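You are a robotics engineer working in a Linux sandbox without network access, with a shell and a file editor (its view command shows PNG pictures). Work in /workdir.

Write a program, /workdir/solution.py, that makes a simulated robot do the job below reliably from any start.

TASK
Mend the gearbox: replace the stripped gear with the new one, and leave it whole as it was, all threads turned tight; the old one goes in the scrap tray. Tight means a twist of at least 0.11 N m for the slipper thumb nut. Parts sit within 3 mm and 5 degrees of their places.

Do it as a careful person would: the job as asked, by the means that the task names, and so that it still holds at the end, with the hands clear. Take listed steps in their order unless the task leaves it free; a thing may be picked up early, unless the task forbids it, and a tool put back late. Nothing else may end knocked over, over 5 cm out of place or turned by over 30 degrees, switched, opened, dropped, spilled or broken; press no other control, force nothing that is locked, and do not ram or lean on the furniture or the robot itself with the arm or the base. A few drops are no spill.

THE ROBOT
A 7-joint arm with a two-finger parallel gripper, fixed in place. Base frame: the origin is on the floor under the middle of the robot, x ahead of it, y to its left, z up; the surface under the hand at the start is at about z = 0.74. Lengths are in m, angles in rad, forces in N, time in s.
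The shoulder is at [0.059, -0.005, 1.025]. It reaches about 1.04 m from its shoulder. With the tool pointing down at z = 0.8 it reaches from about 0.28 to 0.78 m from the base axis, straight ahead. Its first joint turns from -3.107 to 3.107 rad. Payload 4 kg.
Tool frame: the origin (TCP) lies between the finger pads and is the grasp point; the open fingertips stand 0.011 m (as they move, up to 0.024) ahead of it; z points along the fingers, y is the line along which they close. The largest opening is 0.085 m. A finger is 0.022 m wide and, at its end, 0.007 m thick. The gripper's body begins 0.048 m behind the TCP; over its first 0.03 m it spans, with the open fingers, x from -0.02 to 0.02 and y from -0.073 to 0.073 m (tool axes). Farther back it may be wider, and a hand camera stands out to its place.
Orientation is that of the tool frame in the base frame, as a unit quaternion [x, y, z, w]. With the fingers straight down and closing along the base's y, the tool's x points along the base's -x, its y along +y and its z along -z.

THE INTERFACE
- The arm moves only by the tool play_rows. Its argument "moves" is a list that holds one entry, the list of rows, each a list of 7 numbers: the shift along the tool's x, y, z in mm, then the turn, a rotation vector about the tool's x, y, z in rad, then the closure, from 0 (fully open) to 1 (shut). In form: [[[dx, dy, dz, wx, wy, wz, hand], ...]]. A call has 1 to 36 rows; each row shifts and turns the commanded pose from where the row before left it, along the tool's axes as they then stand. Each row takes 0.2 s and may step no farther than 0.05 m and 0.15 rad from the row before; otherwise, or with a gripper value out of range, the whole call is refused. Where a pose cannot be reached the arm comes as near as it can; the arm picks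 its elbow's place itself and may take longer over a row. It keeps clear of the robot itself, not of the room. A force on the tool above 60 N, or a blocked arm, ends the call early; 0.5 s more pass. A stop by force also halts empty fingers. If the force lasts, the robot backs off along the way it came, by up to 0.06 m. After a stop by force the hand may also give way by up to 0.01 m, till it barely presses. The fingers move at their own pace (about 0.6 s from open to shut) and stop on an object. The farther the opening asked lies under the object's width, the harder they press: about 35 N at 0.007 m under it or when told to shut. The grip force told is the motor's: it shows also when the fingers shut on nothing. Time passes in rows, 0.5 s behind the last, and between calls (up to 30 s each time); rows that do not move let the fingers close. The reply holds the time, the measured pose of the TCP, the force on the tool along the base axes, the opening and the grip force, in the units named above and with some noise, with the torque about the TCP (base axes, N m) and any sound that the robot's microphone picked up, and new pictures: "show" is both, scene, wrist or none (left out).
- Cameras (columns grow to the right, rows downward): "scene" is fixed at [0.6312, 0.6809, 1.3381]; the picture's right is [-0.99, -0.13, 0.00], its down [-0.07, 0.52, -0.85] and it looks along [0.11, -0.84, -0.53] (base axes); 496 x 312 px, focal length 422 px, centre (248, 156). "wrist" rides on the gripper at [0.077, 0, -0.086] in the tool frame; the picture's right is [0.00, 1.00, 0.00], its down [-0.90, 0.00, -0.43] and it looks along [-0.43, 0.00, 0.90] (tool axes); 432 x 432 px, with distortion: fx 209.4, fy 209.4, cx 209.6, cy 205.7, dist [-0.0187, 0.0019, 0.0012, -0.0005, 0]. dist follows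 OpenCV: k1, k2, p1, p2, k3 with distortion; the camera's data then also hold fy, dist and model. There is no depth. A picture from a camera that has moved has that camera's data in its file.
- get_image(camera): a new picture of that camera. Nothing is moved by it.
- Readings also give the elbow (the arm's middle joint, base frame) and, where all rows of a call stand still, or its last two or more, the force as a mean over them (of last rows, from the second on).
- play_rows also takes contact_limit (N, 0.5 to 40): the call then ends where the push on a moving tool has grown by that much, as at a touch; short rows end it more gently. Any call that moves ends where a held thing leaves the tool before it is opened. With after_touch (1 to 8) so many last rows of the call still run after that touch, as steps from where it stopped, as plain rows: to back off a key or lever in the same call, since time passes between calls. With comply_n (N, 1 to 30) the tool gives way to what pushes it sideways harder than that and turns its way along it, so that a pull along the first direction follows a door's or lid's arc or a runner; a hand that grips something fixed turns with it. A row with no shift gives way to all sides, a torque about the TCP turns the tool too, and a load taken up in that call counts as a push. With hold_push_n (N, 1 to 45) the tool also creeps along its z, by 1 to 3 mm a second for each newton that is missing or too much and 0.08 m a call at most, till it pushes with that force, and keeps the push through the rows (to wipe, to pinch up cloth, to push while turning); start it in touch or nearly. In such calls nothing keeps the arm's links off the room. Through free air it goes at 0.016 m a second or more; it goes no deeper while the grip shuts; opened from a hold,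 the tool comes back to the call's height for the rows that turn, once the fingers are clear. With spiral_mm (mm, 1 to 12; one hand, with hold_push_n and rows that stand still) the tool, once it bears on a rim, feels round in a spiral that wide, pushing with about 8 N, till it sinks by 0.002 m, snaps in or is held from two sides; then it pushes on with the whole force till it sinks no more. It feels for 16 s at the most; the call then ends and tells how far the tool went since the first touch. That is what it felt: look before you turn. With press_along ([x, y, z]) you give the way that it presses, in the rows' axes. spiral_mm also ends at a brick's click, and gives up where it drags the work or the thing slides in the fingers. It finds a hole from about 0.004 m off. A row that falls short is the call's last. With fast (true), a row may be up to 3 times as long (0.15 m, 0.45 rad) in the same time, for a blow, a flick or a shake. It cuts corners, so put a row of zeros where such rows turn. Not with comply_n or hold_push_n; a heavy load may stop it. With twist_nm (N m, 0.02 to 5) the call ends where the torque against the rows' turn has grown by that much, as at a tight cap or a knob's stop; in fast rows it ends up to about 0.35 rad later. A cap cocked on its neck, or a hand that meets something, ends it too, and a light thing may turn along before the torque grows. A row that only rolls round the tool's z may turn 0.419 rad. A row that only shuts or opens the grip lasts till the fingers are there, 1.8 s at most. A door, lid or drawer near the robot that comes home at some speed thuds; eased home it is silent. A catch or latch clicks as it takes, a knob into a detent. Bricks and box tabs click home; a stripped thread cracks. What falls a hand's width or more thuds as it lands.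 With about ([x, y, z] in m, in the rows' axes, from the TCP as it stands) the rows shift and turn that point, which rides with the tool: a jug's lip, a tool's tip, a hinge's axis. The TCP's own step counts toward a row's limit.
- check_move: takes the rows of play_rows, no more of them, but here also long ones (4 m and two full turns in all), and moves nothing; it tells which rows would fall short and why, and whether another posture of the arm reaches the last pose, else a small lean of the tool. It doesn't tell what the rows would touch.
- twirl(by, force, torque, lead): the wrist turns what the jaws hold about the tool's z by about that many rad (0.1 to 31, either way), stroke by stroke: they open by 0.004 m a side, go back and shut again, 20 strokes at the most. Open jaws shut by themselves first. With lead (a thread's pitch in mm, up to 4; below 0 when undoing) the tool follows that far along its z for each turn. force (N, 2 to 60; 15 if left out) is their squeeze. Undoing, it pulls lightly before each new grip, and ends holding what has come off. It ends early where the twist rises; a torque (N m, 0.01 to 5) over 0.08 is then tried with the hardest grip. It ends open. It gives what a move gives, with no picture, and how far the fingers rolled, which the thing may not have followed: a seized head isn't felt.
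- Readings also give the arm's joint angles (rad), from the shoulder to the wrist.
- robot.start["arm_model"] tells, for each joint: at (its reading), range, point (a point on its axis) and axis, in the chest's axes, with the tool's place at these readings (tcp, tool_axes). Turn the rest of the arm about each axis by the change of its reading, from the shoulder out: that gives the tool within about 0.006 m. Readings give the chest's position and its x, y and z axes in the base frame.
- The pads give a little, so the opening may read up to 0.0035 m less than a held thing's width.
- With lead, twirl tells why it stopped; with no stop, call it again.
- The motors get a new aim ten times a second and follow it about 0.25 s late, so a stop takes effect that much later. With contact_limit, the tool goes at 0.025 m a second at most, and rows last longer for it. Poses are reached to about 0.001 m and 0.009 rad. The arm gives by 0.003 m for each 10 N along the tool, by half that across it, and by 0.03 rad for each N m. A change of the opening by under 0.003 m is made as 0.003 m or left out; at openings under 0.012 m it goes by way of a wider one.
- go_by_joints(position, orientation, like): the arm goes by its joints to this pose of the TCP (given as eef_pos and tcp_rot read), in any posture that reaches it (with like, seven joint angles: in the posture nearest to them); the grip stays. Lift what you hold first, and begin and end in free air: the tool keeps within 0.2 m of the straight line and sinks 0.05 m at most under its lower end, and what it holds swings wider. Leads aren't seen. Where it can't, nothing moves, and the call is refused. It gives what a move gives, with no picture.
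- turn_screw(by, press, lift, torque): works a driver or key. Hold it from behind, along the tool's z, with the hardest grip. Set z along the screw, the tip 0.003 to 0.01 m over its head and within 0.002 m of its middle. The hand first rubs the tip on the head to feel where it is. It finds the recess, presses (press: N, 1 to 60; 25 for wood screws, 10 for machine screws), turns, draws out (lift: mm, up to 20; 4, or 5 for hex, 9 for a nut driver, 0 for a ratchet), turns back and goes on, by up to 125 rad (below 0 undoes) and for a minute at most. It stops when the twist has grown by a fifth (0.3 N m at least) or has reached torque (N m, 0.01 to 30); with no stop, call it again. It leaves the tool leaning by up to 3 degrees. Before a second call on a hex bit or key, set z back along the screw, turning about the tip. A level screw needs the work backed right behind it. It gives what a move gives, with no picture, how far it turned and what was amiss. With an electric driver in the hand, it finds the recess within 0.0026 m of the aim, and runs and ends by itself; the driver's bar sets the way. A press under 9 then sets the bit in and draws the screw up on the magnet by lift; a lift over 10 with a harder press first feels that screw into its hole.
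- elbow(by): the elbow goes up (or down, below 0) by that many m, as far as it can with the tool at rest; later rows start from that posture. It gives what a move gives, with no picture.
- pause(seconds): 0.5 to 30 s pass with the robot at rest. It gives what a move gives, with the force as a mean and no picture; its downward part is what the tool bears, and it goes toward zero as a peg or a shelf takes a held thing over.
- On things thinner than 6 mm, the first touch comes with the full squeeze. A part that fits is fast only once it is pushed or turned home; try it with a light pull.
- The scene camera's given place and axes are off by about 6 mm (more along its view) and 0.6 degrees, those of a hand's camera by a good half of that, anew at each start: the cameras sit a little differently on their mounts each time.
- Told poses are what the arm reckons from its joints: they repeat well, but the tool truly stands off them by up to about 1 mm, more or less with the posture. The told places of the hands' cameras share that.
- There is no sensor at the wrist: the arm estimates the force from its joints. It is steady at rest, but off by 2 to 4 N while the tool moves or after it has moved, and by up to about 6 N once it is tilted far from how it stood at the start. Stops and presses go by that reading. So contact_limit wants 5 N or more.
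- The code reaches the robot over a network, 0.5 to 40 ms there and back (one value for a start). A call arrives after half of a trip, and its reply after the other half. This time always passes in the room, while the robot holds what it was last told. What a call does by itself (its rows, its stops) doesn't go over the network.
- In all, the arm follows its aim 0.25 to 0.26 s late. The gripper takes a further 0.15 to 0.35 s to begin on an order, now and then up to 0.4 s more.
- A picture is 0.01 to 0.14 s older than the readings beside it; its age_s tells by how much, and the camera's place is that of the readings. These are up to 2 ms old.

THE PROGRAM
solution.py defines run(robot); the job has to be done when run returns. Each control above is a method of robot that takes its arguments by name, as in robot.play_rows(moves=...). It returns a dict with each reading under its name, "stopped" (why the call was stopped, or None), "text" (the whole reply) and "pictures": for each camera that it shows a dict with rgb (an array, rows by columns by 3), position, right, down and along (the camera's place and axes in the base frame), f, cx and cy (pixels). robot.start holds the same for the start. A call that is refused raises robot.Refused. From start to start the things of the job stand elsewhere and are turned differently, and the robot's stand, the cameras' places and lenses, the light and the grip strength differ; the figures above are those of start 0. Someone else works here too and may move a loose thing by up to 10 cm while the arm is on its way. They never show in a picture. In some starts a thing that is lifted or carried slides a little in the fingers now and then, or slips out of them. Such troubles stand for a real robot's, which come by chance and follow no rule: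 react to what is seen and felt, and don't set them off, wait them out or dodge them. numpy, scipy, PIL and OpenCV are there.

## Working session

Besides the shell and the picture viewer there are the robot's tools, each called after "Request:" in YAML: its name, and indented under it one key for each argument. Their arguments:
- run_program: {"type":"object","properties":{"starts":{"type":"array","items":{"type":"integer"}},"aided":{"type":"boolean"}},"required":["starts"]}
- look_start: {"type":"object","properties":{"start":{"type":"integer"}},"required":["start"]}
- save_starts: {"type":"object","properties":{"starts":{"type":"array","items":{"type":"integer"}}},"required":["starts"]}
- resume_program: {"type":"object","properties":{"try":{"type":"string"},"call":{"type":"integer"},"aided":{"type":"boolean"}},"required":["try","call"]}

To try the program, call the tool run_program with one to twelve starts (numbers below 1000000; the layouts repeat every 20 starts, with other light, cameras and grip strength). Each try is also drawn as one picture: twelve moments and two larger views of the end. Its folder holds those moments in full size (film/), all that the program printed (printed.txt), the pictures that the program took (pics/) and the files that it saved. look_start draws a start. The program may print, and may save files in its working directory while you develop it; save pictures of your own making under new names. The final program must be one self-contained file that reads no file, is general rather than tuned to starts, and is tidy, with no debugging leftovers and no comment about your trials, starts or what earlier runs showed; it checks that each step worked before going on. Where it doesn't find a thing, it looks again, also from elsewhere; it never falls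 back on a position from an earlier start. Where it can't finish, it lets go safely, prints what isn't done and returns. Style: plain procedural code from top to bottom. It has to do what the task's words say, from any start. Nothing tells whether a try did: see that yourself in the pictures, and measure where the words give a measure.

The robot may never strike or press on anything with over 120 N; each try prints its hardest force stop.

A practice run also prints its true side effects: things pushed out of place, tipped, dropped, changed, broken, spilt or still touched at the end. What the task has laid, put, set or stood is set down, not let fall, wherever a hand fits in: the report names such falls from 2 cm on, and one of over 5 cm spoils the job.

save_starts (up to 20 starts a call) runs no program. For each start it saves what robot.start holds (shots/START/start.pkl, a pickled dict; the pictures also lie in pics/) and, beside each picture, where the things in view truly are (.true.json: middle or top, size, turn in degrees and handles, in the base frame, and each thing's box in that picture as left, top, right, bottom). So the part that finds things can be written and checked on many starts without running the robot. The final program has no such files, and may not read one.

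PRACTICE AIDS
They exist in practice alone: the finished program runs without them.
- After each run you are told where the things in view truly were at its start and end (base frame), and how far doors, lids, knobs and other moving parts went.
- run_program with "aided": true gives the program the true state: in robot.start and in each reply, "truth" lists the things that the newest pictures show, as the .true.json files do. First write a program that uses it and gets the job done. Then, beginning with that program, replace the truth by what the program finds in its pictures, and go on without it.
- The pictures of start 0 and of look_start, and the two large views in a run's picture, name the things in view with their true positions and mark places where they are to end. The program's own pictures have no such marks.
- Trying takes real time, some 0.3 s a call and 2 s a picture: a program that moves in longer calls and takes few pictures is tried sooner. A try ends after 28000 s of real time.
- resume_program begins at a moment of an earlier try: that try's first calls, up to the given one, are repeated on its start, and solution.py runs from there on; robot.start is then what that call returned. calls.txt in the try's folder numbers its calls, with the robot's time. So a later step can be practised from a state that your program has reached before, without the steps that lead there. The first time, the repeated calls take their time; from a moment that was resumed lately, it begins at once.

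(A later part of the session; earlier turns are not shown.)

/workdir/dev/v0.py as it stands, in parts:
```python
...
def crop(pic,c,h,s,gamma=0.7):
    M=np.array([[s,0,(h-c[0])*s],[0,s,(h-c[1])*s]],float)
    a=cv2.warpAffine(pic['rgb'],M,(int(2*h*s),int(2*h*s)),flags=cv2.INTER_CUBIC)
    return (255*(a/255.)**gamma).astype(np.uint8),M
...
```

```bash
cd /workdir; grep "roomiest\|!!\|inspect spring\|'spring \[\|  lower " runs/040_start191/log.txt | cut -c1-135 | head -30; python - <<'E'
from PIL import Image
import glob
fs=sorted(glob.glob('runs/040_start191/film/*.png'))
ims=[Image.open(f).convert('RGB') for f in fs]
print(ims[0].size,len(ims))
o=Image.new('RGB',(1200,400))
for k,i in enumerate((3,5,11)):
    w,h=ims[i].size; o.paste(ims[i].crop((int(w*.36),int(h*.33),int(w*.36)+int(h*.42),int(h*.75))).resize((400,400),Image.LANCZOS),(400*k,0))
o.save('m1.png')
E
```

```text
#5 pic 000 wrist exp-on_gearbox_spring ['new gear [0.59, -0.1, 0.815] -91.0 0', 'plate [0.59, -0.1, 0.823] -90.0 0', 'spring [0.546, -0
    inspect spring None
    inspect spring {'xy': [546.6, -91.8], 'foot': 0.0, 'tilt': 0.0, 'heading': -89.8, 'fit': 594.9000244140625, 'scatter': 0.0}
    roomiest_yaw 2487.1
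    lower 27.4
   !! #31 pull_clear the fingers can't get round it [0.5404, -0.0878, 0.7917] 0.0283 0.1 stopped in row 3: the force on the tool change
    inspect spring {'xy': [546.7, -91.8], 'foot': 0.0, 'tilt': 0.0, 'heading': -89.8, 'fit': 637.2000122070312, 'scatter': 0.1}
    roomiest_yaw 395.7
    lower 57.6
   !! #47 pick_up the fingers can't get round it [0.5466, -0.092, 0.8249] 0.0283 0.0 stopped in row 3: the force on the tool changed by
    inspect spring {'xy': [546.7, -91.8], 'foot': 0.0, 'tilt': 0.0, 'heading': -89.8, 'fit': 589.7000122070312, 'scatter': 0.1}
    roomiest_yaw 2487.1
    lower 27.6
   !! #64 pull_clear the fingers can't get round it [0.5404, -0.0887, 0.7919] 0.0283 0.0 stopped in row 3: the force on the tool change
    inspect spring {'xy': [546.7, -91.9], 'foot': 0.0, 'tilt': 0.0, 'heading': -89.8, 'fit': 626.9000244140625, 'scatter': 0.1}
    roomiest_yaw 395.7
    lower 57.4
   !! #80 pick_up the fingers can't get round it [0.5467, -0.0922, 0.8247] 0.0283 0.0 stopped in row 3: the force on the tool changed b
    inspect spring {'xy': [546.7, -91.9], 'foot': 0.0, 'tilt': 0.0, 'heading': -89.8, 'fit': 621.5, 'scatter': 0.1}
    roomiest_yaw 2487.1
    lower 27.7
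   !! #97 pull_clear the fingers can't get round it [0.5405, -0.0891, 0.792] 0.0283 0.0 stopped in row 3: the force on the tool changed
   !! #97 handle no success with the spring in 5 tries [0.5405, -0.0891, 0.792] 0.0283 0.0 stopped in row 3: the force on the tool chan
(640, 400) 12
```

View /workdir/m1.png

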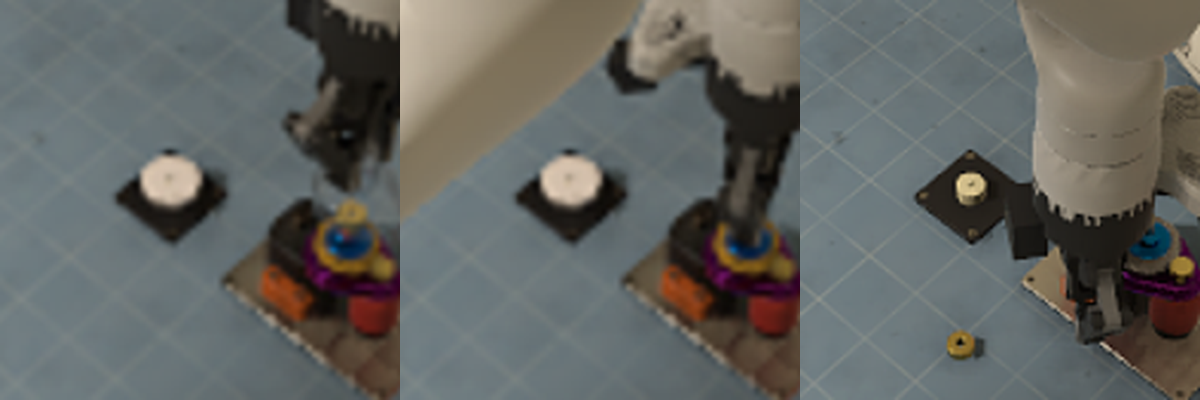

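```bash
cd /workdir; diff dev/main_v3.py dev/main.py | grep '^[<>]' | grep '^>' | cut -c3- | head -120; wc -l dev/main.py; awk 'length>100' dev/main.py; cp dev/main.py dev/main_v4.py; cp dev/main.py solution.py; grep -n "open(\|truth\|pickle\|import" solution.py
```

```text
def at_places(cells, xy):
    """Values of a map on GRID at the given places."""
    return map_coordinates(cells, ((xy - GRID[0, 0]) / CELL).T, order=1)


    if name == "spring":  # The edges of orange and purple things have thin red fringes.
        mask = cv2.morphologyEx(mask, cv2.MORPH_OPEN, disc(0.002))
    arm["position"] = None
    try:
        go_by_joints(robot, tcp_place(), tcp_height(), arm["yaw"])
    except robot.Refused:  # With the hand upright and drawn back, the way is simpler.
        play(robot, [[0, 0, -2, 0, -arm["pitch"] / 12, 0]] * 12 + [np.zeros(6)] * 2)
        arm["pitch"] = 0.0
        go_by_joints(robot, tcp_place(), tcp_height(), arm["yaw"])
            world["headings"] = dict.fromkeys(PARTS, world["heading"])
    if name == "nut":  # On its side it is narrower, and striped by highlights.
        return patches(pic, name, (0.015, 0.02), PARTS[name]["face"], gaps=0.003)
        world["places"][other] = next((seen for seen in sightings_near(pic, other, last)
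                                       if np.linalg.norm(seen - world["shaft"]) > 0.08), last)
    heading = world["headings"]["cover"]
    part, heading, fits = PARTS[name], world["headings"][name], []
        fits.append(dict(xy=centre, foot=foot, tilt=0, heading=heading, fit=fit, scatter=scatter))
    found = max(fits, key=lambda pose: pose["fit"])
    if name not in FALLS:
        return found if found["fit"] > 0.6 else None
    upright = found["fit"] > 0.5 and found["scatter"] < 0.00014
    return found if upright else how_it_lies(robot, name, xy)
            value += 2 * np.minimum(at_places(room, tips), 0.006).mean()
                       ahead=0.0, turn=world["heading"] - arm["yaw"], closure=1.0)
def room_beside(robot, name, found):
    """The sides from which the fingers could pass a part on the mat, and the room on each."""
    sides = found["heading"] + np.array([np.pi / 2, -np.pi / 2]) if found["tilt"] else ROUND
    return sides, at_places(room_on_mat(robot, name), found["xy"] + 0.035 * unit(sides))


def pull_clear(robot, name, found):
    """Takes a part that lies against something with the pads' edges, and parks it in the open."""
    sides, room = room_beside(robot, name, found)
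    away = sides[np.argmax(room)]
    turns = ROUND[np.abs(np.cos(ROUND)) > 0.85]
    approach(robot, name, found["xy"] + 0.007 * unit(away), FINGERTIP, away, turns)
    length = FALLS[name]["shape"][0][3]
    grip(robot, name, found["xy"], 0.0, found["heading"], length if found["tilt"] else None)
    world["blocked"].clear()
    park(robot, name)


    if name in ("nut", "spring"):  # These can roll up to other things; two grips then take turns.
        doubtful = found["fit"] < 0.8 and not world["blocked"]
        if doubtful and room_beside(robot, name, found)[1].min() < 0.01:
            world["blocked"].append(found["heading"])
        if len(world["blocked"]) % 2:
            pull_clear(robot, name, found)
            found = locate(robot, name)
    world["places"][name], world["headings"][name] = xy, arm["yaw"] + arm["turn"]
        except (Setback, robot.Refused) as setback:
1053 dev/main.py
5:import cv2
6:import numpy as np
7:from scipy.ndimage import gaussian_filter1d, map_coordinates
8:from scipy.optimize import least_squares
9:from scipy.spatial.transform import Rotation
```

Request:
run_program:
  starts: [310,311,312,313,314,315,316,317,318,319]

```text
start 310: the program ran to its end; ended at 1587 s after 1019 calls; force stops 0; side effects: none; picture: runs/041_start310/film.png
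truly, at the start (base frame, m): new gear middle [0.575, 0.155, 0.761], turned -90.0 degrees; slipper plate middle [0.59, 0.0, 0.823], turned -90.0 degrees; slipper thumb nut middle [0.59, 0.0, 0.847], turned -90.0 degrees; gear cover middle [0.59, -0.008, 0.828], turned -90.0 degrees; stripped gear middle [0.59, 0.0, 0.815], turned -90.0 degrees; scrap tray top [0.58, -0.185, 0.744], turned -90.0 degrees; scrap tray middle [0.58, -0.185, 0.754], turned -90.0 degrees
truly, at the end (base frame, m): new gear middle [0.59, 0.0, 0.815], turned -90.0 degrees; slipper plate middle [0.59, 0.0, 0.823], turned -90.0 degrees; slipper spring middle [0.558, -0.034, 0.752], turned -90.0 degrees; slipper thumb nut middle [0.481, 0.08, 0.745], turned 75.0 degrees; gear cover middle [0.457, -0.031, 0.767], turned -90.0 degrees; stripped gear middle [0.582, -0.186, 0.747], turned -99.0 degrees; scrap tray top [0.58, -0.185, 0.744], turned -90.0 degrees; scrap tray middle [0.58, -0.185, 0.754], turned -90.0 degrees; leaflet middle [0.797, -0.091, 0.873], turned -75.0 degrees
spring: it isn't in the fingers
spring: the spring wasn't found
spring: the spring wasn't found
spring: the spring wasn't found
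spring: the spring wasn't found
spring: the spring wasn't found
spring: the spring wasn't found
spring: the spring wasn't found
Stopped: no success with the spring in 8 tries. Not done: put on the spring, put on the nut, put on the cover

start 311: the program ran to its end; ended at 836 s after 293 calls; force stops 0; side effects: none; picture: runs/041_start311/film.png
truly, at the start (base frame, m): new gear middle [0.575, 0.055, 0.761], turned -90.0 degrees; slipper plate middle [0.59, -0.1, 0.823], turned -90.0 degrees; slipper thumb nut middle [0.59, -0.1, 0.847], turned -90.0 degrees; gear cover middle [0.59, -0.108, 0.828], turned -90.0 degrees; stripped gear middle [0.59, -0.1, 0.815], turned -90.0 degrees; scrap tray top [0.58, -0.285, 0.744], turned -90.0 degrees; scrap tray middle [0.58, -0.285, 0.754], turned -90.0 degrees
truly, at the end (base frame, m): new gear middle [0.59, -0.1, 0.815], turned -89.0 degrees; slipper plate middle [0.59, -0.101, 0.823], turned -89.0 degrees; slipper spring middle [0.59, -0.101, 0.835], turned -90.0 degrees; slipper thumb nut middle [0.59, -0.1, 0.847], turned 98.0 degrees; gear cover middle [0.59, -0.108, 0.828], turned -89.0 degrees; stripped gear middle [0.581, -0.286, 0.747], turned -90.0 degrees; scrap tray top [0.58, -0.285, 0.744], turned -90.0 degrees; scrap tray middle [0.58, -0.285, 0.754], turned -90.0 degrees; leaflet middle [0.841, -0.131, 0.873], turned -109.0 degrees
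The gearbox is mended.

start 312: the program ran to its end; ended at 849 s after 308 calls; force stops 0; side effects: none; picture: runs/041_start312/film.png
truly, at the start (base frame, m): new gear middle [0.675, 0.155, 0.761], turned -90.0 degrees; slipper plate middle [0.69, 0.0, 0.823], turned -90.0 degrees; slipper thumb nut middle [0.69, 0.0, 0.847], turned -90.0 degrees; gear cover middle [0.69, -0.008, 0.828], turned -90.0 degrees; stripped gear middle [0.69, 0.0, 0.815], turned -90.0 degrees; scrap tray top [0.68, -0.185, 0.744], turned -90.0 degrees
truly, at the end (base frame, m): new gear middle [0.69, 0.0, 0.815], turned -90.0 degrees; slipper plate middle [0.69, 0.0, 0.823], turned -90.0 degrees; slipper spring middle [0.69, -0.001, 0.835], turned -157.0 degrees; slipper thumb nut middle [0.69, 0.0, 0.847], turned 97.0 degrees; gear cover middle [0.69, -0.008, 0.828], turned -89.0 degrees; stripped gear middle [0.682, -0.185, 0.747], turned -90.0 degrees; scrap tray top [0.68, -0.185, 0.744], turned -90.0 degrees; scrap tray middle [0.68, -0.185, 0.754], turned -90.0 degrees
spring: the fingers didn't get hold of it
The gearbox is mended.

start 313: the program ran to its end; ended at 867 s after 298 calls; force stops 0; side effects: none; picture: runs/041_start313/film.png
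truly, at the start (base frame, m): new gear middle [0.575, 0.205, 0.761], turned -90.0 degrees; slipper plate middle [0.59, 0.05, 0.823], turned -90.0 degrees; slipper thumb nut middle [0.59, 0.05, 0.847], turned -90.0 degrees; gear cover middle [0.59, 0.042, 0.828], turned -90.0 degrees; stripped gear middle [0.59, 0.05, 0.815], turned -90.0 degrees; scrap tray top [0.58, -0.135, 0.744], turned -90.0 degrees
truly, at the end (base frame, m): new gear middle [0.59, 0.05, 0.815], turned -90.0 degrees; slipper plate middle [0.59, 0.05, 0.823], turned -90.0 degrees; slipper spring middle [0.59, 0.05, 0.835], turned -90.0 degrees; slipper thumb nut middle [0.59, 0.05, 0.847], turned 54.0 degrees; gear cover middle [0.59, 0.042, 0.828], turned -91.0 degrees; stripped gear middle [0.582, -0.136, 0.747], turned -90.0 degrees; scrap tray top [0.58, -0.135, 0.744], turned -90.0 degrees; scrap tray middle [0.58, -0.135, 0.754], turned -90.0 degrees; leaflet middle [0.789, -0.069, 0.873], turned -97.0 degrees
The gearbox is mended.

start 314: the program ran to its end; ended at 845 s after 299 calls; force stops 0; side effects: none; picture: runs/041_start314/film.png
truly, at the start (base frame, m): new gear middle [0.675, 0.205, 0.761], turned -90.0 degrees; slipper plate middle [0.69, 0.05, 0.823], turned -90.0 degrees; slipper thumb nut middle [0.69, 0.05, 0.847], turned -90.0 degrees; gear cover middle [0.69, 0.042, 0.828], turned -90.0 degrees; stripped gear middle [0.69, 0.05, 0.815], turned -90.0 degrees; scrap tray top [0.776, 0.179, 0.744], turned 100.0 degrees
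truly, at the end (base frame, m): new gear middle [0.69, 0.05, 0.815], turned -142.0 degrees; slipper plate middle [0.69, 0.05, 0.823], turned -90.0 degrees; slipper spring middle [0.691, 0.05, 0.835], turned -90.0 degrees; slipper thumb nut middle [0.69, 0.05, 0.847], turned 101.0 degrees; gear cover middle [0.69, 0.042, 0.828], turned -90.0 degrees; stripped gear middle [0.78, 0.181, 0.747], turned -90.0 degrees; scrap tray top [0.777, 0.179, 0.744], turned 100.0 degrees; scrap tray middle [0.777, 0.179, 0.754], turned 100.0 degrees
The gearbox is mended.

start 315: the program ran to its end; ended at 818 s after 287 calls; force stops 0; side effects: none; picture: runs/041_start315/film.png
truly, at the start (base frame, m): new gear middle [0.675, 0.205, 0.761], turned -90.0 degrees; slipper plate middle [0.69, 0.05, 0.823], turned -90.0 degrees; slipper thumb nut middle [0.69, 0.05, 0.847], turned -90.0 degrees; gear cover middle [0.69, 0.042, 0.828], turned -90.0 degrees; stripped gear middle [0.69, 0.05, 0.815], turned -90.0 degrees; scrap tray top [0.68, -0.135, 0.744], turned -90.0 degrees; scrap tray middle [0.68, -0.135, 0.754], turned -90.0 degrees
truly, at the end (base frame, m): new gear middle [0.69, 0.05, 0.815], turned -90.0 degrees; slipper plate middle [0.69, 0.05, 0.823], turned -90.0 degrees; slipper spring middle [0.69, 0.05, 0.835], turned -90.0 degrees; slipper thumb nut middle [0.69, 0.05, 0.847], turned 97.0 degrees; gear cover middle [0.69, 0.042, 0.828], turned -90.0 degrees; stripped gear middle [0.679, -0.136, 0.747], turned -78.0 degrees; scrap tray top [0.68, -0.135, 0.744], turned -90.0 degrees; scrap tray middle [0.68, -0.135, 0.754], turned -90.0 degrees
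The gearbox is mended.

start 316: the program ran to its end; ended at 822 s after 287 calls; force stops 0; side effects: none; picture: runs/041_start316/film.png
truly, at the start (base frame, m): new gear middle [0.725, 0.155, 0.761], turned -90.0 degrees; slipper plate middle [0.74, 0.0, 0.823], turned -90.0 degrees; slipper thumb nut middle [0.74, 0.0, 0.847], turned -90.0 degrees; gear cover middle [0.74, -0.008, 0.828], turned -90.0 degrees; stripped gear middle [0.74, 0.0, 0.815], turned -90.0 degrees; scrap tray top [0.73, -0.185, 0.744], turned -90.0 degrees
truly, at the end (base frame, m): new gear middle [0.74, 0.0, 0.815], turned -90.0 degrees; slipper plate middle [0.74, 0.0, 0.823], turned -90.0 degrees; slipper thumb nut middle [0.74, 0.0, 0.847], turned 98.0 degrees; gear cover middle [0.74, -0.008, 0.828], turned -89.0 degrees; stripped gear middle [0.731, -0.186, 0.747], turned -90.0 degrees; scrap tray top [0.73, -0.185, 0.744], turned -90.0 degrees; scrap tray middle [0.73, -0.185, 0.754], turned -90.0 degrees
The gearbox is mended.

start 317: the program ran to its end; ended at 833 s after 291 calls; force stops 0; side effects: none; picture: runs/041_start317/film.png
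truly, at the start (base frame, m): new gear middle [0.675, 0.205, 0.761], turned -90.0 degrees; slipper plate middle [0.69, 0.05, 0.823], turned -90.0 degrees; slipper thumb nut middle [0.69, 0.05, 0.847], turned -90.0 degrees; gear cover middle [0.69, 0.042, 0.828], turned -90.0 degrees; stripped gear middle [0.69, 0.05, 0.815], turned -90.0 degrees; scrap tray top [0.68, -0.135, 0.744], turned -90.0 degrees
truly, at the end (base frame, m): new gear middle [0.69, 0.05, 0.815], turned -91.0 degrees; slipper plate middle [0.69, 0.05, 0.823], turned -91.0 degrees; slipper spring middle [0.69, 0.05, 0.835], turned -90.0 degrees; slipper thumb nut middle [0.69, 0.05, 0.847], turned 97.0 degrees; gear cover middle [0.69, 0.042, 0.828], turned -89.0 degrees; stripped gear middle [0.681, -0.136, 0.747], turned -90.0 degrees; scrap tray top [0.68, -0.135, 0.744], turned -90.0 degrees; scrap tray middle [0.68, -0.135, 0.754], turned -90.0 degrees
The gearbox is mended.

start 318: the program ran to its end; ended at 839 s after 287 calls; force stops 0; side effects: none; picture: runs/041_start318/film.png
truly, at the start (base frame, m): new gear middle [0.625, 0.205, 0.761], turned -90.0 degrees; slipper plate middle [0.64, 0.05, 0.823], turned -90.0 degrees; slipper thumb nut middle [0.64, 0.05, 0.847], turned -90.0 degrees; gear cover middle [0.64, 0.042, 0.828], turned -90.0 degrees; stripped gear middle [0.64, 0.05, 0.815], turned -90.0 degrees; scrap tray top [0.63, -0.135, 0.744], turned -90.0 degrees
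truly, at the end (base frame, m): new gear middle [0.64, 0.05, 0.815], turned -90.0 degrees; slipper plate middle [0.64, 0.05, 0.823], turned -90.0 degrees; slipper spring middle [0.64, 0.05, 0.835], turned -90.0 degrees; slipper thumb nut middle [0.64, 0.05, 0.847], turned 98.0 degrees; gear cover middle [0.64, 0.042, 0.828], turned -89.0 degrees; stripped gear middle [0.629, -0.136, 0.747], turned -90.0 degrees; scrap tray top [0.63, -0.135, 0.744], turned -90.0 degrees; scrap tray middle [0.63, -0.135, 0.754], turned -90.0 degrees; leaflet middle [0.852, 0.042, 0.873], turned -104.0 degrees
The gearbox is mended.

start 319: the program ran to its end; ended at 877 s after 322 calls; force stops 0; side effects: none; picture: runs/041_start319/film.png
truly, at the start (base frame, m): new gear middle [0.625, 0.055, 0.761], turned -90.0 degrees; slipper plate middle [0.64, -0.1, 0.823], turned -90.0 degrees; slipper thumb nut middle [0.64, -0.1, 0.847], turned -90.0 degrees; gear cover middle [0.64, -0.108, 0.828], turned -90.0 degrees; stripped gear middle [0.64, -0.1, 0.815], turned -90.0 degrees; scrap tray top [0.63, -0.285, 0.744], turned -90.0 degrees
truly, at the end (base frame, m): new gear middle [0.64, -0.1, 0.815], turned -90.0 degrees; slipper plate middle [0.64, -0.1, 0.823], turned -95.0 degrees; slipper spring middle [0.639, -0.099, 0.835], turned -90.0 degrees; slipper thumb nut middle [0.64, -0.1, 0.847], turned 98.0 degrees; gear cover middle [0.64, -0.108, 0.828], turned -90.0 degrees; stripped gear middle [0.63, -0.285, 0.747], turned -90.0 degrees; scrap tray top [0.63, -0.285, 0.744], turned -90.0 degrees; scrap tray middle [0.63, -0.285, 0.754], turned -90.0 degrees; leaflet middle [0.819, -0.019, 0.873], turned -91.0 degrees
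plate: the fingers didn't get hold of it
The gearbox is mended.
```

```bash
cd /workdir; ls; cmp solution.py dev/main_v4.py && echo same; ls -d */ ; ls tries 2>/dev/null | tail -30
```

```text
dev
m1.png
m2.png
pics
runs
shots
solution.py
start0
same
dev/
pics/
runs/
shots/
start0/
```

```bash
cd /workdir; sed -n 1,420p solution.py
```

```text
"""Mend the gearbox: swap the stripped gear for the new one and put the rest back.

Lengths are in m. Heights are above the table, places are (x, y) in the base frame.
"""
import cv2
import numpy as np
from scipy.ndimage import gaussian_filter1d, map_coordinates
from scipy.optimize import least_squares
from scipy.spatial.transform import Rotation

# seat: height of the part's foot on the gearbox; reach: TCP above its foot when held;
# width: what the jaws read on it; gape: opening to pass round it; shut: opening to hold it;
# radius, face: its outline from above and the height of that over its foot.
PARTS = {
    "cover": dict(seat=0.061, reach=0.060, width=0.026, gape=0.062, shut=0.0,
                  radius=0.043, face=0.055),
    "nut": dict(seat=0.102, reach=0.0255, width=0.020, gape=0.033, shut=0.0,
                radius=0.010, face=0.010),
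    "spring": dict(seat=0.089, reach=0.027, width=0.012, gape=0.028, shut=0.007,
                   radius=0.006, face=0.012),
    "plate": dict(seat=0.078, reach=0.029, width=0.016, gape=0.044, shut=0.0,
                  radius=0.016, face=0.003),
    "old gear": dict(seat=0.0715, reach=0.0215, width=0.043, gape=0.056, shut=0.0,
                     radius=0.022, face=0.0063),
    "new gear": dict(seat=0.0715, reach=0.0215, width=0.043, gape=0.056, shut=0.0,
                     radius=0.022, face=0.0063),
}
# Parts that can land off their foot. shape: cylinders (x, radius, bottom, top), the first of
# which the fingers then take; rests: how they can lie, as tilt and spin; tip: what rights them.
FALLS = {
    "cover": dict(shape=[(0, 0.012, 0.043, 0.054), (0, 0.012, 0.022, 0.043),
                         (0, 0.026, 0.001, 0.023), (0.017, 0.017, 0.001, 0.023),
                         (0.0335, 0.009, 0.001, 0.023)],
                  rests=[(2.0, spin) for spin in (-2.1, -1.03, 1.03, 2.1, np.pi)], tip=1.95),
    "nut": dict(shape=[(0, 0.010, 0, 0.010)], rests=[(np.pi / 2, 0)], tip=np.pi / 2),
    "spring": dict(shape=[(0, 0.006, 0, 0.013)], rests=[(np.pi / 2, 0)], tip=1.32),
    "plate": dict(shape=[(0, 0.016, 0, 0.003), (0, 0.008, 0.003, 0.011)], rests=[(np.pi, 0)],
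                  tip=1.97),
}
# All that shows of the clear cover as it stands: its roof, the hole in that, and its cap.
COVER_ROOFS = [(0, 0.026, 0.023, 0.024), (0.017, 0.0175, 0.023, 0.024),
               (0.0335, 0.009, 0.023, 0.024), (0, -0.012, 0.023, 0.024), (0, 0.012, 0.054, 0.055)]
# Bounds on (log R/G, log B/G, log brightness), each taken relative to the mat.
COLOURS = {
    "mat": ((-0.11, -0.17, -1.0), (0.12, 0.12, 0.45)),
    "purple": ((0.35, 0.1, -2.5), (9.0, 9.0, 0.3)),
    "tray": ((0.8, -0.7, -2.0), (9.0, 0.3, 0.5)),
    "nut": ((0.1, -1.3, -1.5), (0.5, -0.45, 1.0)),
    "spring": ((0.45, -0.5, -2.5), (9.0, 0.3, 0.6)),
    "plate": ((-9.0, -0.1, -2.5), (-0.6, 9.0, 0.3)),
    "underside": ((0.2, -0.8, -0.3), (0.5, -0.3, 0.6)),
    "old gear": ((0.2, -1.8, -1.5), (0.7, -0.65, 0.6)),
    "new gear": ((0.08, -0.35, 0.15), (0.35, 0.0, 9.0)),
}
# Weights on R, G, B that make each part brighter than what lies round it.
CONTRAST = {
    "nut": (0.5, 0.5, -1.0), "old gear": (0.5, 0.5, -1.0), "spring": (1.0, -0.5, -0.5),
    "plate": (-1.0, 0.0, 1.0), "new gear": (0.4, 0.3, 0.3), "hole": (0.0, -1.0, 0.0),
}
SHAFT_TOP = 0.110
NUT_TOP = 0.112
NUT_HOLE = 0.003
NUT_PITCH = 0.0008
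NUT_TRAVEL = 0.0047
COVER_TOP = 0.1155
COVER_SHAPE = (0.0255, 0.0083, 0.0335, 0.0125)  # wide end, nose, their distance, chimney
PINION = dict(distance=0.028, radius=0.008, top=0.080)
PEG_HEIGHT = 0.018
TRAY = dict(sides=(0.09, 0.12), floor=0.004, rim=0.028)
FINGERTIP = 0.024
FINGER_WIDTH = 0.022
FULL_OPENING = 0.085
CAMERA_AHEAD = 0.077
CARRY = 0.185
HOVER = 0.150
SURVEY = 0.360
CLEARANCE = 0.125
WRIST_RANGE = 2.65
FLAT_PITCH = 1.17
TOUCH_FORCE = 6
NUT_TORQUE = 0.22
COVER_PUSH = 29
TRIES = 8

CELL = 0.0015
GRID = np.dstack(np.meshgrid(np.arange(0.2, 1.0, CELL), np.arange(-0.55, 0.55, CELL),
                             indexing="ij"))
ROUND = np.linspace(0, 2 * np.pi, 48, endpoint=False)

arm = {}    # commanded pose and closure, and the latest reply
world = {}  # what has been measured so far


class Setback(Exception):
    """A step didn't work out."""


# ---------------------------------------------------------------- pictures

def unit(angle):
    return np.stack([np.cos(angle), np.sin(angle)], -1)


def at_height(xy, height):
    xy = np.asarray(xy, float)
    return np.concatenate([xy, np.full(xy.shape[:-1] + (1,), world["table"] + height)], -1)


def project(pic, points, mount=None):
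    """Pixels of base-frame points; mount is the camera's shift and turn from its told pose."""
    if mount is None:
        mount = world["mount"] if pic["camera"] == "wrist" else np.zeros(6)
    axes = Rotation.from_matrix(np.array([pic["right"], pic["down"], pic["along"]]).T)
    origin = pic["position"] + axes.apply(mount[:3])
    seen = (points - origin) @ (axes * Rotation.from_rotvec(mount[3:])).as_matrix()
    depth = np.maximum(seen[..., 2], 1e-6)
    x, y = np.clip(seen[..., 0] / depth, -2, 2), np.clip(seen[..., 1] / depth, -2, 2)
    k1, k2, p1, p2, k3 = pic.get("dist", np.zeros(5))
    r2 = x * x + y * y
    gain = 1 + r2 * (k1 + r2 * (k2 + r2 * k3))
    u = x * gain + 2 * p1 * x * y + p2 * (r2 + 2 * x * x)
    v = y * gain + 2 * p2 * x * y + p1 * (r2 + 2 * y * y)
    return np.stack([pic["cx"] + pic["f"] * u, pic["cy"] + pic.get("fy", pic["f"]) * v], -1)


def sample(pic, image, xy, height):
    """Values of a one-channel image at the given places."""
    uv = project(pic, at_height(xy, height))
    return map_coordinates(image, [uv[..., 1], uv[..., 0]], order=1, mode="nearest")


def plan(pic, image, height):
    """The image as a map on GRID at that height, NaN where the picture ends."""
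    uv = project(pic, at_height(GRID, height)).astype(np.float32)
    return cv2.remap(image, uv, None, cv2.INTER_LINEAR, borderValue=(np.nan,) * 4)


def look(robot, camera="wrist"):
    """A new picture, with its colours also given relative to the mat's."""
    pic = dict(robot.get_image(camera=camera)["pictures"][camera], camera=camera)
    pic["rgb"] = pic["rgb"].astype(np.float32)
    r, g, b = cv2.split(np.log(cv2.GaussianBlur(pic["rgb"], (0, 0), 0.7) + 6))
    tones = cv2.merge([r - g, b - g, (r + g + b) / 3])
    if camera not in world["mat"]:
        ahead = (np.abs(GRID - (0.55, 0.0)) < (0.2, 0.25)).all(-1)
        world["mat"][camera] = np.nanmedian(plan(pic, tones, 0)[ahead], axis=0)
    pic["tones"] = tones - world["mat"][camera]
    return pic


def coloured(tones, name):
    low, high = COLOURS[name]
    return ((tones > low) & (tones < high)).all(-1).astype(np.float32)


def contrast(pic, name):
    return pic["rgb"] @ np.float32(CONTRAST[name])


def share(pic, name, xy, radius, height):
    """How much of a circle round xy has the named colour."""
    return sample(pic, coloured(pic["tones"], name), xy + radius * unit(ROUND), height).mean()


def within(xy, radius):
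    """Which cells of GRID lie that near xy."""
    return np.linalg.norm(GRID - xy, axis=-1) < radius


def at_places(cells, xy):
    """Values of a map on GRID at the given places."""
    return map_coordinates(cells, ((xy - GRID[0, 0]) / CELL).T, order=1)


def disc(radius):
    side = 2 * int(radius / CELL) + 1
    return cv2.getStructuringElement(cv2.MORPH_ELLIPSE, (side, side))


def patches(pic, name, sides, height, gaps=0.002):
    """Middles of the patches of that colour and about that size, those ringed by mat first."""
    mask = coloured(plan(pic, pic["tones"], height), name).astype(np.uint8)
    if name == "spring":  # The edges of orange and purple things have thin red fringes.
        mask = cv2.morphologyEx(mask, cv2.MORPH_OPEN, disc(0.002))
    mask = cv2.morphologyEx(mask, cv2.MORPH_CLOSE, disc(gaps))
    found = []
    for outline in cv2.findContours(mask, cv2.RETR_EXTERNAL, cv2.CHAIN_APPROX_NONE)[0]:
        (column, row), size, _ = cv2.minAreaRect(outline)
        size = (np.sort(size) + 1) * CELL
        if (size > 0.55 * np.array(sides)).all() and (size < 1.3 * np.array(sides) + 0.01).all():
            xy = GRID[0, 0] + CELL * np.array([row, column])
            found.append((share(pic, "mat", xy, sides[1] + 0.012, 0), xy))
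    return [xy for ringed, xy in sorted(found, key=lambda f: -f[0]) if ringed > 0.3]


def search_circles(pic, near, span, circles):
    """The centre near a place that best fits circles (contrast, radius, height), and the fit."""
    steps = np.arange(-span, span + 1e-6, 0.001)
    centres = near + np.dstack(np.meshgrid(steps, steps)).reshape(-1, 1, 2)
    fit = 0
    for name, radius, height in circles:
        inside, outside = (sample(pic, contrast(pic, name), centres + r * unit(ROUND[::2]), height)
                           for r in (radius - 0.0015, radius + 0.0015))
        fit = fit + np.tanh((inside - outside) / 25).mean(1) / len(circles)
    return centres[np.argmax(fit), 0], fit.max()


def fit_circle(pic, centre, name, radius, height):
    """Refines a circle's centre on its edge; also gives its radius and the edge's scatter."""
    image = contrast(pic, name)
    radii = radius + np.linspace(-0.002, 0.002, 41)[:, None]
    terms = np.c_[unit(ROUND), np.ones(len(ROUND))]
    for _ in range(3):
        rays = sample(pic, image, centre + radii[..., None] * unit(ROUND), height)
        slope = -gaussian_filter1d(rays, 4, axis=0, order=1, mode="nearest")
        peak = np.clip(slope - 0.5 * slope.max(0), 0, None) ** 2 + 1e-12
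        edge = (peak * radii).sum(0) / peak.sum(0)
        weight = trust = np.clip(slope.max(0) / (abs(np.median(slope.max(0))) + 1e-6), 0.01, 1)
        for _ in range(6):
            fit = np.linalg.lstsq(terms * weight[:, None], edge * weight, rcond=None)[0]
            weight = trust / np.hypot(1, (edge - terms @ fit) / 0.0002)
        centre = centre + fit[:2]
    return centre, fit[2], np.median(np.abs(edge - terms @ fit))


def nut_top(pic, near, span):
    """The middle of the nut on the gearbox, or None if it isn't there."""
    circles = [("hole", NUT_HOLE, NUT_TOP), ("nut", PARTS["nut"]["radius"], NUT_TOP)]
    centre, fit = search_circles(pic, near, span, circles)
    if fit < 0.62:
        return None
    return np.mean([fit_circle(pic, centre, *circle)[0] for circle in circles], axis=0)


def pinion_heading(pic, shaft):
    """The direction from the shaft to the pinion."""
    places = shaft + PINION["distance"] * unit(ROUND)
    gold = contrast(pic, "nut")
    level = sample(pic, gold, places[:, None] + 0.005 * unit(ROUND), PINION["top"])
    rough = places[np.argmax(np.percentile(level, 25, axis=1))]
    circle = ("nut", PINION["radius"], PINION["top"])
    centre = fit_circle(pic, search_circles(pic, rough, 0.004, [circle])[0], *circle)[0]
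    return np.arctan2(*(centre - shaft)[::-1])


def rough_gearbox(pic):
    """Where purple and gold meet in the midst of the mat, or None."""
    tones = plan(pic, pic["tones"], PARTS["old gear"]["seat"])
    near = disc(0.04) / disc(0.04).sum()
    ring = disc(0.1) - np.pad(disc(0.085), (len(disc(0.1)) - len(disc(0.085))) // 2)
    purple, gold = (cv2.filter2D(coloured(tones, c), -1, near) for c in ("purple", "nut"))
    ringed = cv2.filter2D(coloured(tones, "mat"), -1, ring / ring.sum())
    score = np.minimum(purple, 0.03) * gold * ringed
    best = np.unravel_index(np.argmax(score), score.shape)
    return GRID[best] if score[best] > 6e-4 and ringed[best] > 0.3 else None


def seen_on_mat(pic, image):
    """The image where it shows the mat, or the clear cover before it; NaN elsewhere."""
    mat = cv2.morphologyEx(coloured(pic["tones"], "mat"), cv2.MORPH_CLOSE, np.ones((5, 5)))
    return np.where(cv2.erode(mat, np.ones((5, 5)), borderValue=0), image, np.nan)


def greyness(pic):
    """The clear cover turns the blue of the mat behind it a little greyer."""
    grey = cv2.GaussianBlur(pic["tones"] @ np.float32([1, -0.5, 0.07]), (0, 0), 0.8)
    return seen_on_mat(pic, cv2.morphologyEx(grey, cv2.MORPH_OPEN, np.ones((4, 4))))


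def greyed_places(pic):
    """Where the cover may be."""
    grey = greyness(pic)
    places = GRID[::4, ::4].reshape(-1, 2)
    places = places[np.linalg.norm(places - pic["position"][:2], axis=1) < 0.25]
    inside, outside = (sample(pic, grey, places[:, None] + radius * unit(ROUND[::2]), 0.015)
                       for radius in (0.02, 0.045))
    fit = np.nan_to_num(np.tanh((inside - outside) / 0.025)).mean(1)
    return [places[np.argmax(fit)]] if fit.max() > 0.62 else []


def cover_pose(pic, near):
    """The cover's chimney and its nose's heading, from its thin dark outlines, and the fit."""
    shade = cv2.morphologyEx(pic["tones"][..., 2], cv2.MORPH_OPEN, np.ones((5, 5)))
    lines = cv2.morphologyEx(shade, cv2.MORPH_BLACKHAT,
                             cv2.getStructuringElement(cv2.MORPH_ELLIPSE, (7, 7)))
    lines = np.nan_to_num(seen_on_mat(pic, np.minimum(lines, 0.08)))
    wide, narrow, apart, chimney = COVER_SHAPE
    bend = np.arccos((wide - narrow) / apart)
    tip = (apart, 0) + narrow * unit(np.linspace(0, bend, 7))
    back = wide * unit(np.linspace(bend, np.pi, 30))
    half = np.r_[tip, np.linspace(tip[-1], back[0], 18)[1:-1], back]
    wall = np.r_[half, half * (1, -1)]
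    pose = np.r_[near, np.pi]
    for span, turn, count in ((0.022, np.pi, 33), (0.004, 0.2, 17), (0.0008, 0.04, 9)):
        steps = np.linspace(-1, 1, count)
        places = pose[:2] + span * np.dstack(np.meshgrid(steps, steps)).reshape(-1, 1, 2)
        headings = pose[2] + turn * steps
        fit = sample(pic, lines, places + chimney * unit(ROUND), 0.045).mean(1) + [
            2 * sample(pic, lines, places + wall @ unit(heading + np.array([0, np.pi / 2])),
                       0.02).mean(1) for heading in headings]
        row, column = np.unravel_index(np.argmax(fit), fit.shape)
        pose = np.r_[places[column, 0], headings[row]]
    return pose, fit.max()


def rims(shape, tilt, spin=np.pi):
    """Points round the ends of each of a shape's cylinders as it rests, the first over (0, 0)."""
    points = np.array([[(x + radius * np.cos(angle), radius * np.sin(angle), z)
                        for z in ends for angle in ROUND[::2]] for x, radius, *ends in shape])
    points = points @ Rotation.from_euler("zy", [spin, tilt]).as_matrix().T
    return points - (*points[0, :, :2].mean(0), min(points[..., 2].min(), 0))


def resting_pose(pics, name, near):
    """The place, tilt and heading that best fit a part's silhouettes in several pictures."""
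    cell, level, half = PARTS[name]["radius"] / 20, PARTS[name]["face"] / 2, 44
    steps = cell * np.arange(-half - 20, half + 21)
    maps = []
    for pic in pics:
        tint = (greyness(pic) / 0.016 if name == "cover"
                else np.linalg.norm(pic["tones"][..., :2], axis=-1) / 0.22)
        tint = sample(pic, tint, near + np.dstack(np.meshgrid(steps, steps)), level)
        maps.append(np.nan_to_num(np.tanh(1.5 * (tint - np.nanmedian(tint) - 1))))
    poses = []
    for tilt, spin in [(0, 0)] + FALLS[name]["rests"]:
        roofs_only = name == "cover" and not tilt
        shape = COVER_ROOFS if roofs_only else FALLS[name]["shape"]
        resting = rims(shape, tilt, spin)
        for heading in ROUND:
            points = resting @ Rotation.from_euler("z", heading).as_matrix().T
            fit = -0.06 if roofs_only else 0
            for pic, seen in zip(pics, maps):
                eye = pic["position"] - at_height(near, 0)
                rays = (points - eye) * (level - eye[2]) / (points[..., 2:] - eye[2])
                shadow = np.zeros((2 * half + 1,) * 2, np.float32)
                outlines = np.int32(16 * ((eye + rays)[..., :2] / cell + half))
                for outline, (_, radius, *_) in zip(outlines, shape):
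                    cv2.fillConvexPoly(shadow, cv2.convexHull(outline), int(radius > 0), shift=4)
                edge = shadow - cv2.GaussianBlur(shadow, (0, 0), 4)
                fit += cv2.matchTemplate(seen, edge / np.abs(edge).sum(), cv2.TM_CCORR) / len(pics)
            _, best, _, place = cv2.minMaxLoc(fit)
            poses.append(dict(xy=near + steps[np.add(place, half)], foot=0.0, tilt=tilt,
                              heading=heading, fit=best))
    return max(poses, key=lambda pose: pose["fit"])


# ---------------------------------------------------------------- moving

def note(reply):
    arm["reply"] = reply
    return reply


def tcp_place():
    return np.array(arm["reply"]["eef_pos"][:2])


def tcp_height():
    return arm["reply"]["eef_pos"][2] - world["table"]


def orientation(position, yaw, pitch=0.0):
    """Fingers down or pitched camera side up, leaning outward as far as the reach demands."""
    offset = position - arm["shoulder"]
    out = offset[:2] / np.linalg.norm(offset[:2])
    for lean in np.arange(0, 0.6, 0.005):
        wrist = offset - arm["hand"] * np.r_[np.sin(lean) * out, -np.cos(lean)]
        if np.linalg.norm(wrist) < arm["length"] - 0.012:
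            break
    tilt = Rotation.from_rotvec(lean * np.array([out[1], -out[0], 0]))
    return tilt * Rotation.from_euler("yz", [np.pi + pitch, yaw])


def nearest_yaw(xy, yaw):
    """That yaw, or the nearest to it that the wrist can take with the TCP over xy."""
    middle = np.arctan2(xy[1], xy[0]) + np.pi
    return middle + np.clip((yaw - middle + np.pi) % (2 * np.pi) - np.pi, -WRIST_RANGE, WRIST_RANGE)


def go_by_joints(robot, xy, height, yaw):
    position = at_height(xy, height)
    bearing = np.arctan2(*(position - arm["shoulder"])[1::-1])
    note(robot.go_by_joints(position=position.tolist(),
                            orientation=orientation(position, yaw).as_quat().tolist(),
                            like=[bearing, 0.5, 0, 1.3, 0, 1.3, yaw - bearing - np.pi]))
    arm.update(position=position, yaw=yaw, pitch=0.0)


def holding():
    reply = arm["reply"]
    return reply["grasp_force"] > 3 and abs(reply["opening"] - arm["width"]) < 0.004


def check_hold():
    """Raises a Setback if the part that should be in the fingers isn't."""
    if arm["held"] and not holding():
        arm["held"] = None
        raise Setback("it isn't in the fingers")


def play(robot, rows, **options):
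    """Plays rows of six numbers with the grip as it is, until one call is stopped."""
    rows = [[float(v) for v in row] + [arm["closure"]] for row in rows]
    for first in range(0, len(rows), 36):
        reply = note(robot.play_rows(moves=[rows[first:first + 36]], **options))
        if reply["stopped"]:
            break
    return reply


def carrying_height():
    """The TCP's height at which the fingers and what they hold pass over the gearbox."""
    return max(NUT_TOP + 0.01 + arm["reach"], HOVER) if arm["held"] else HOVER


def regain_pose(robot):
    """After a call that chose its own path: straight up, then back to a known pose."""
    arm["position"] = None
    rise = max(carrying_height() - tcp_height(), 0)
    count = int(rise / 0.008) + 1
```

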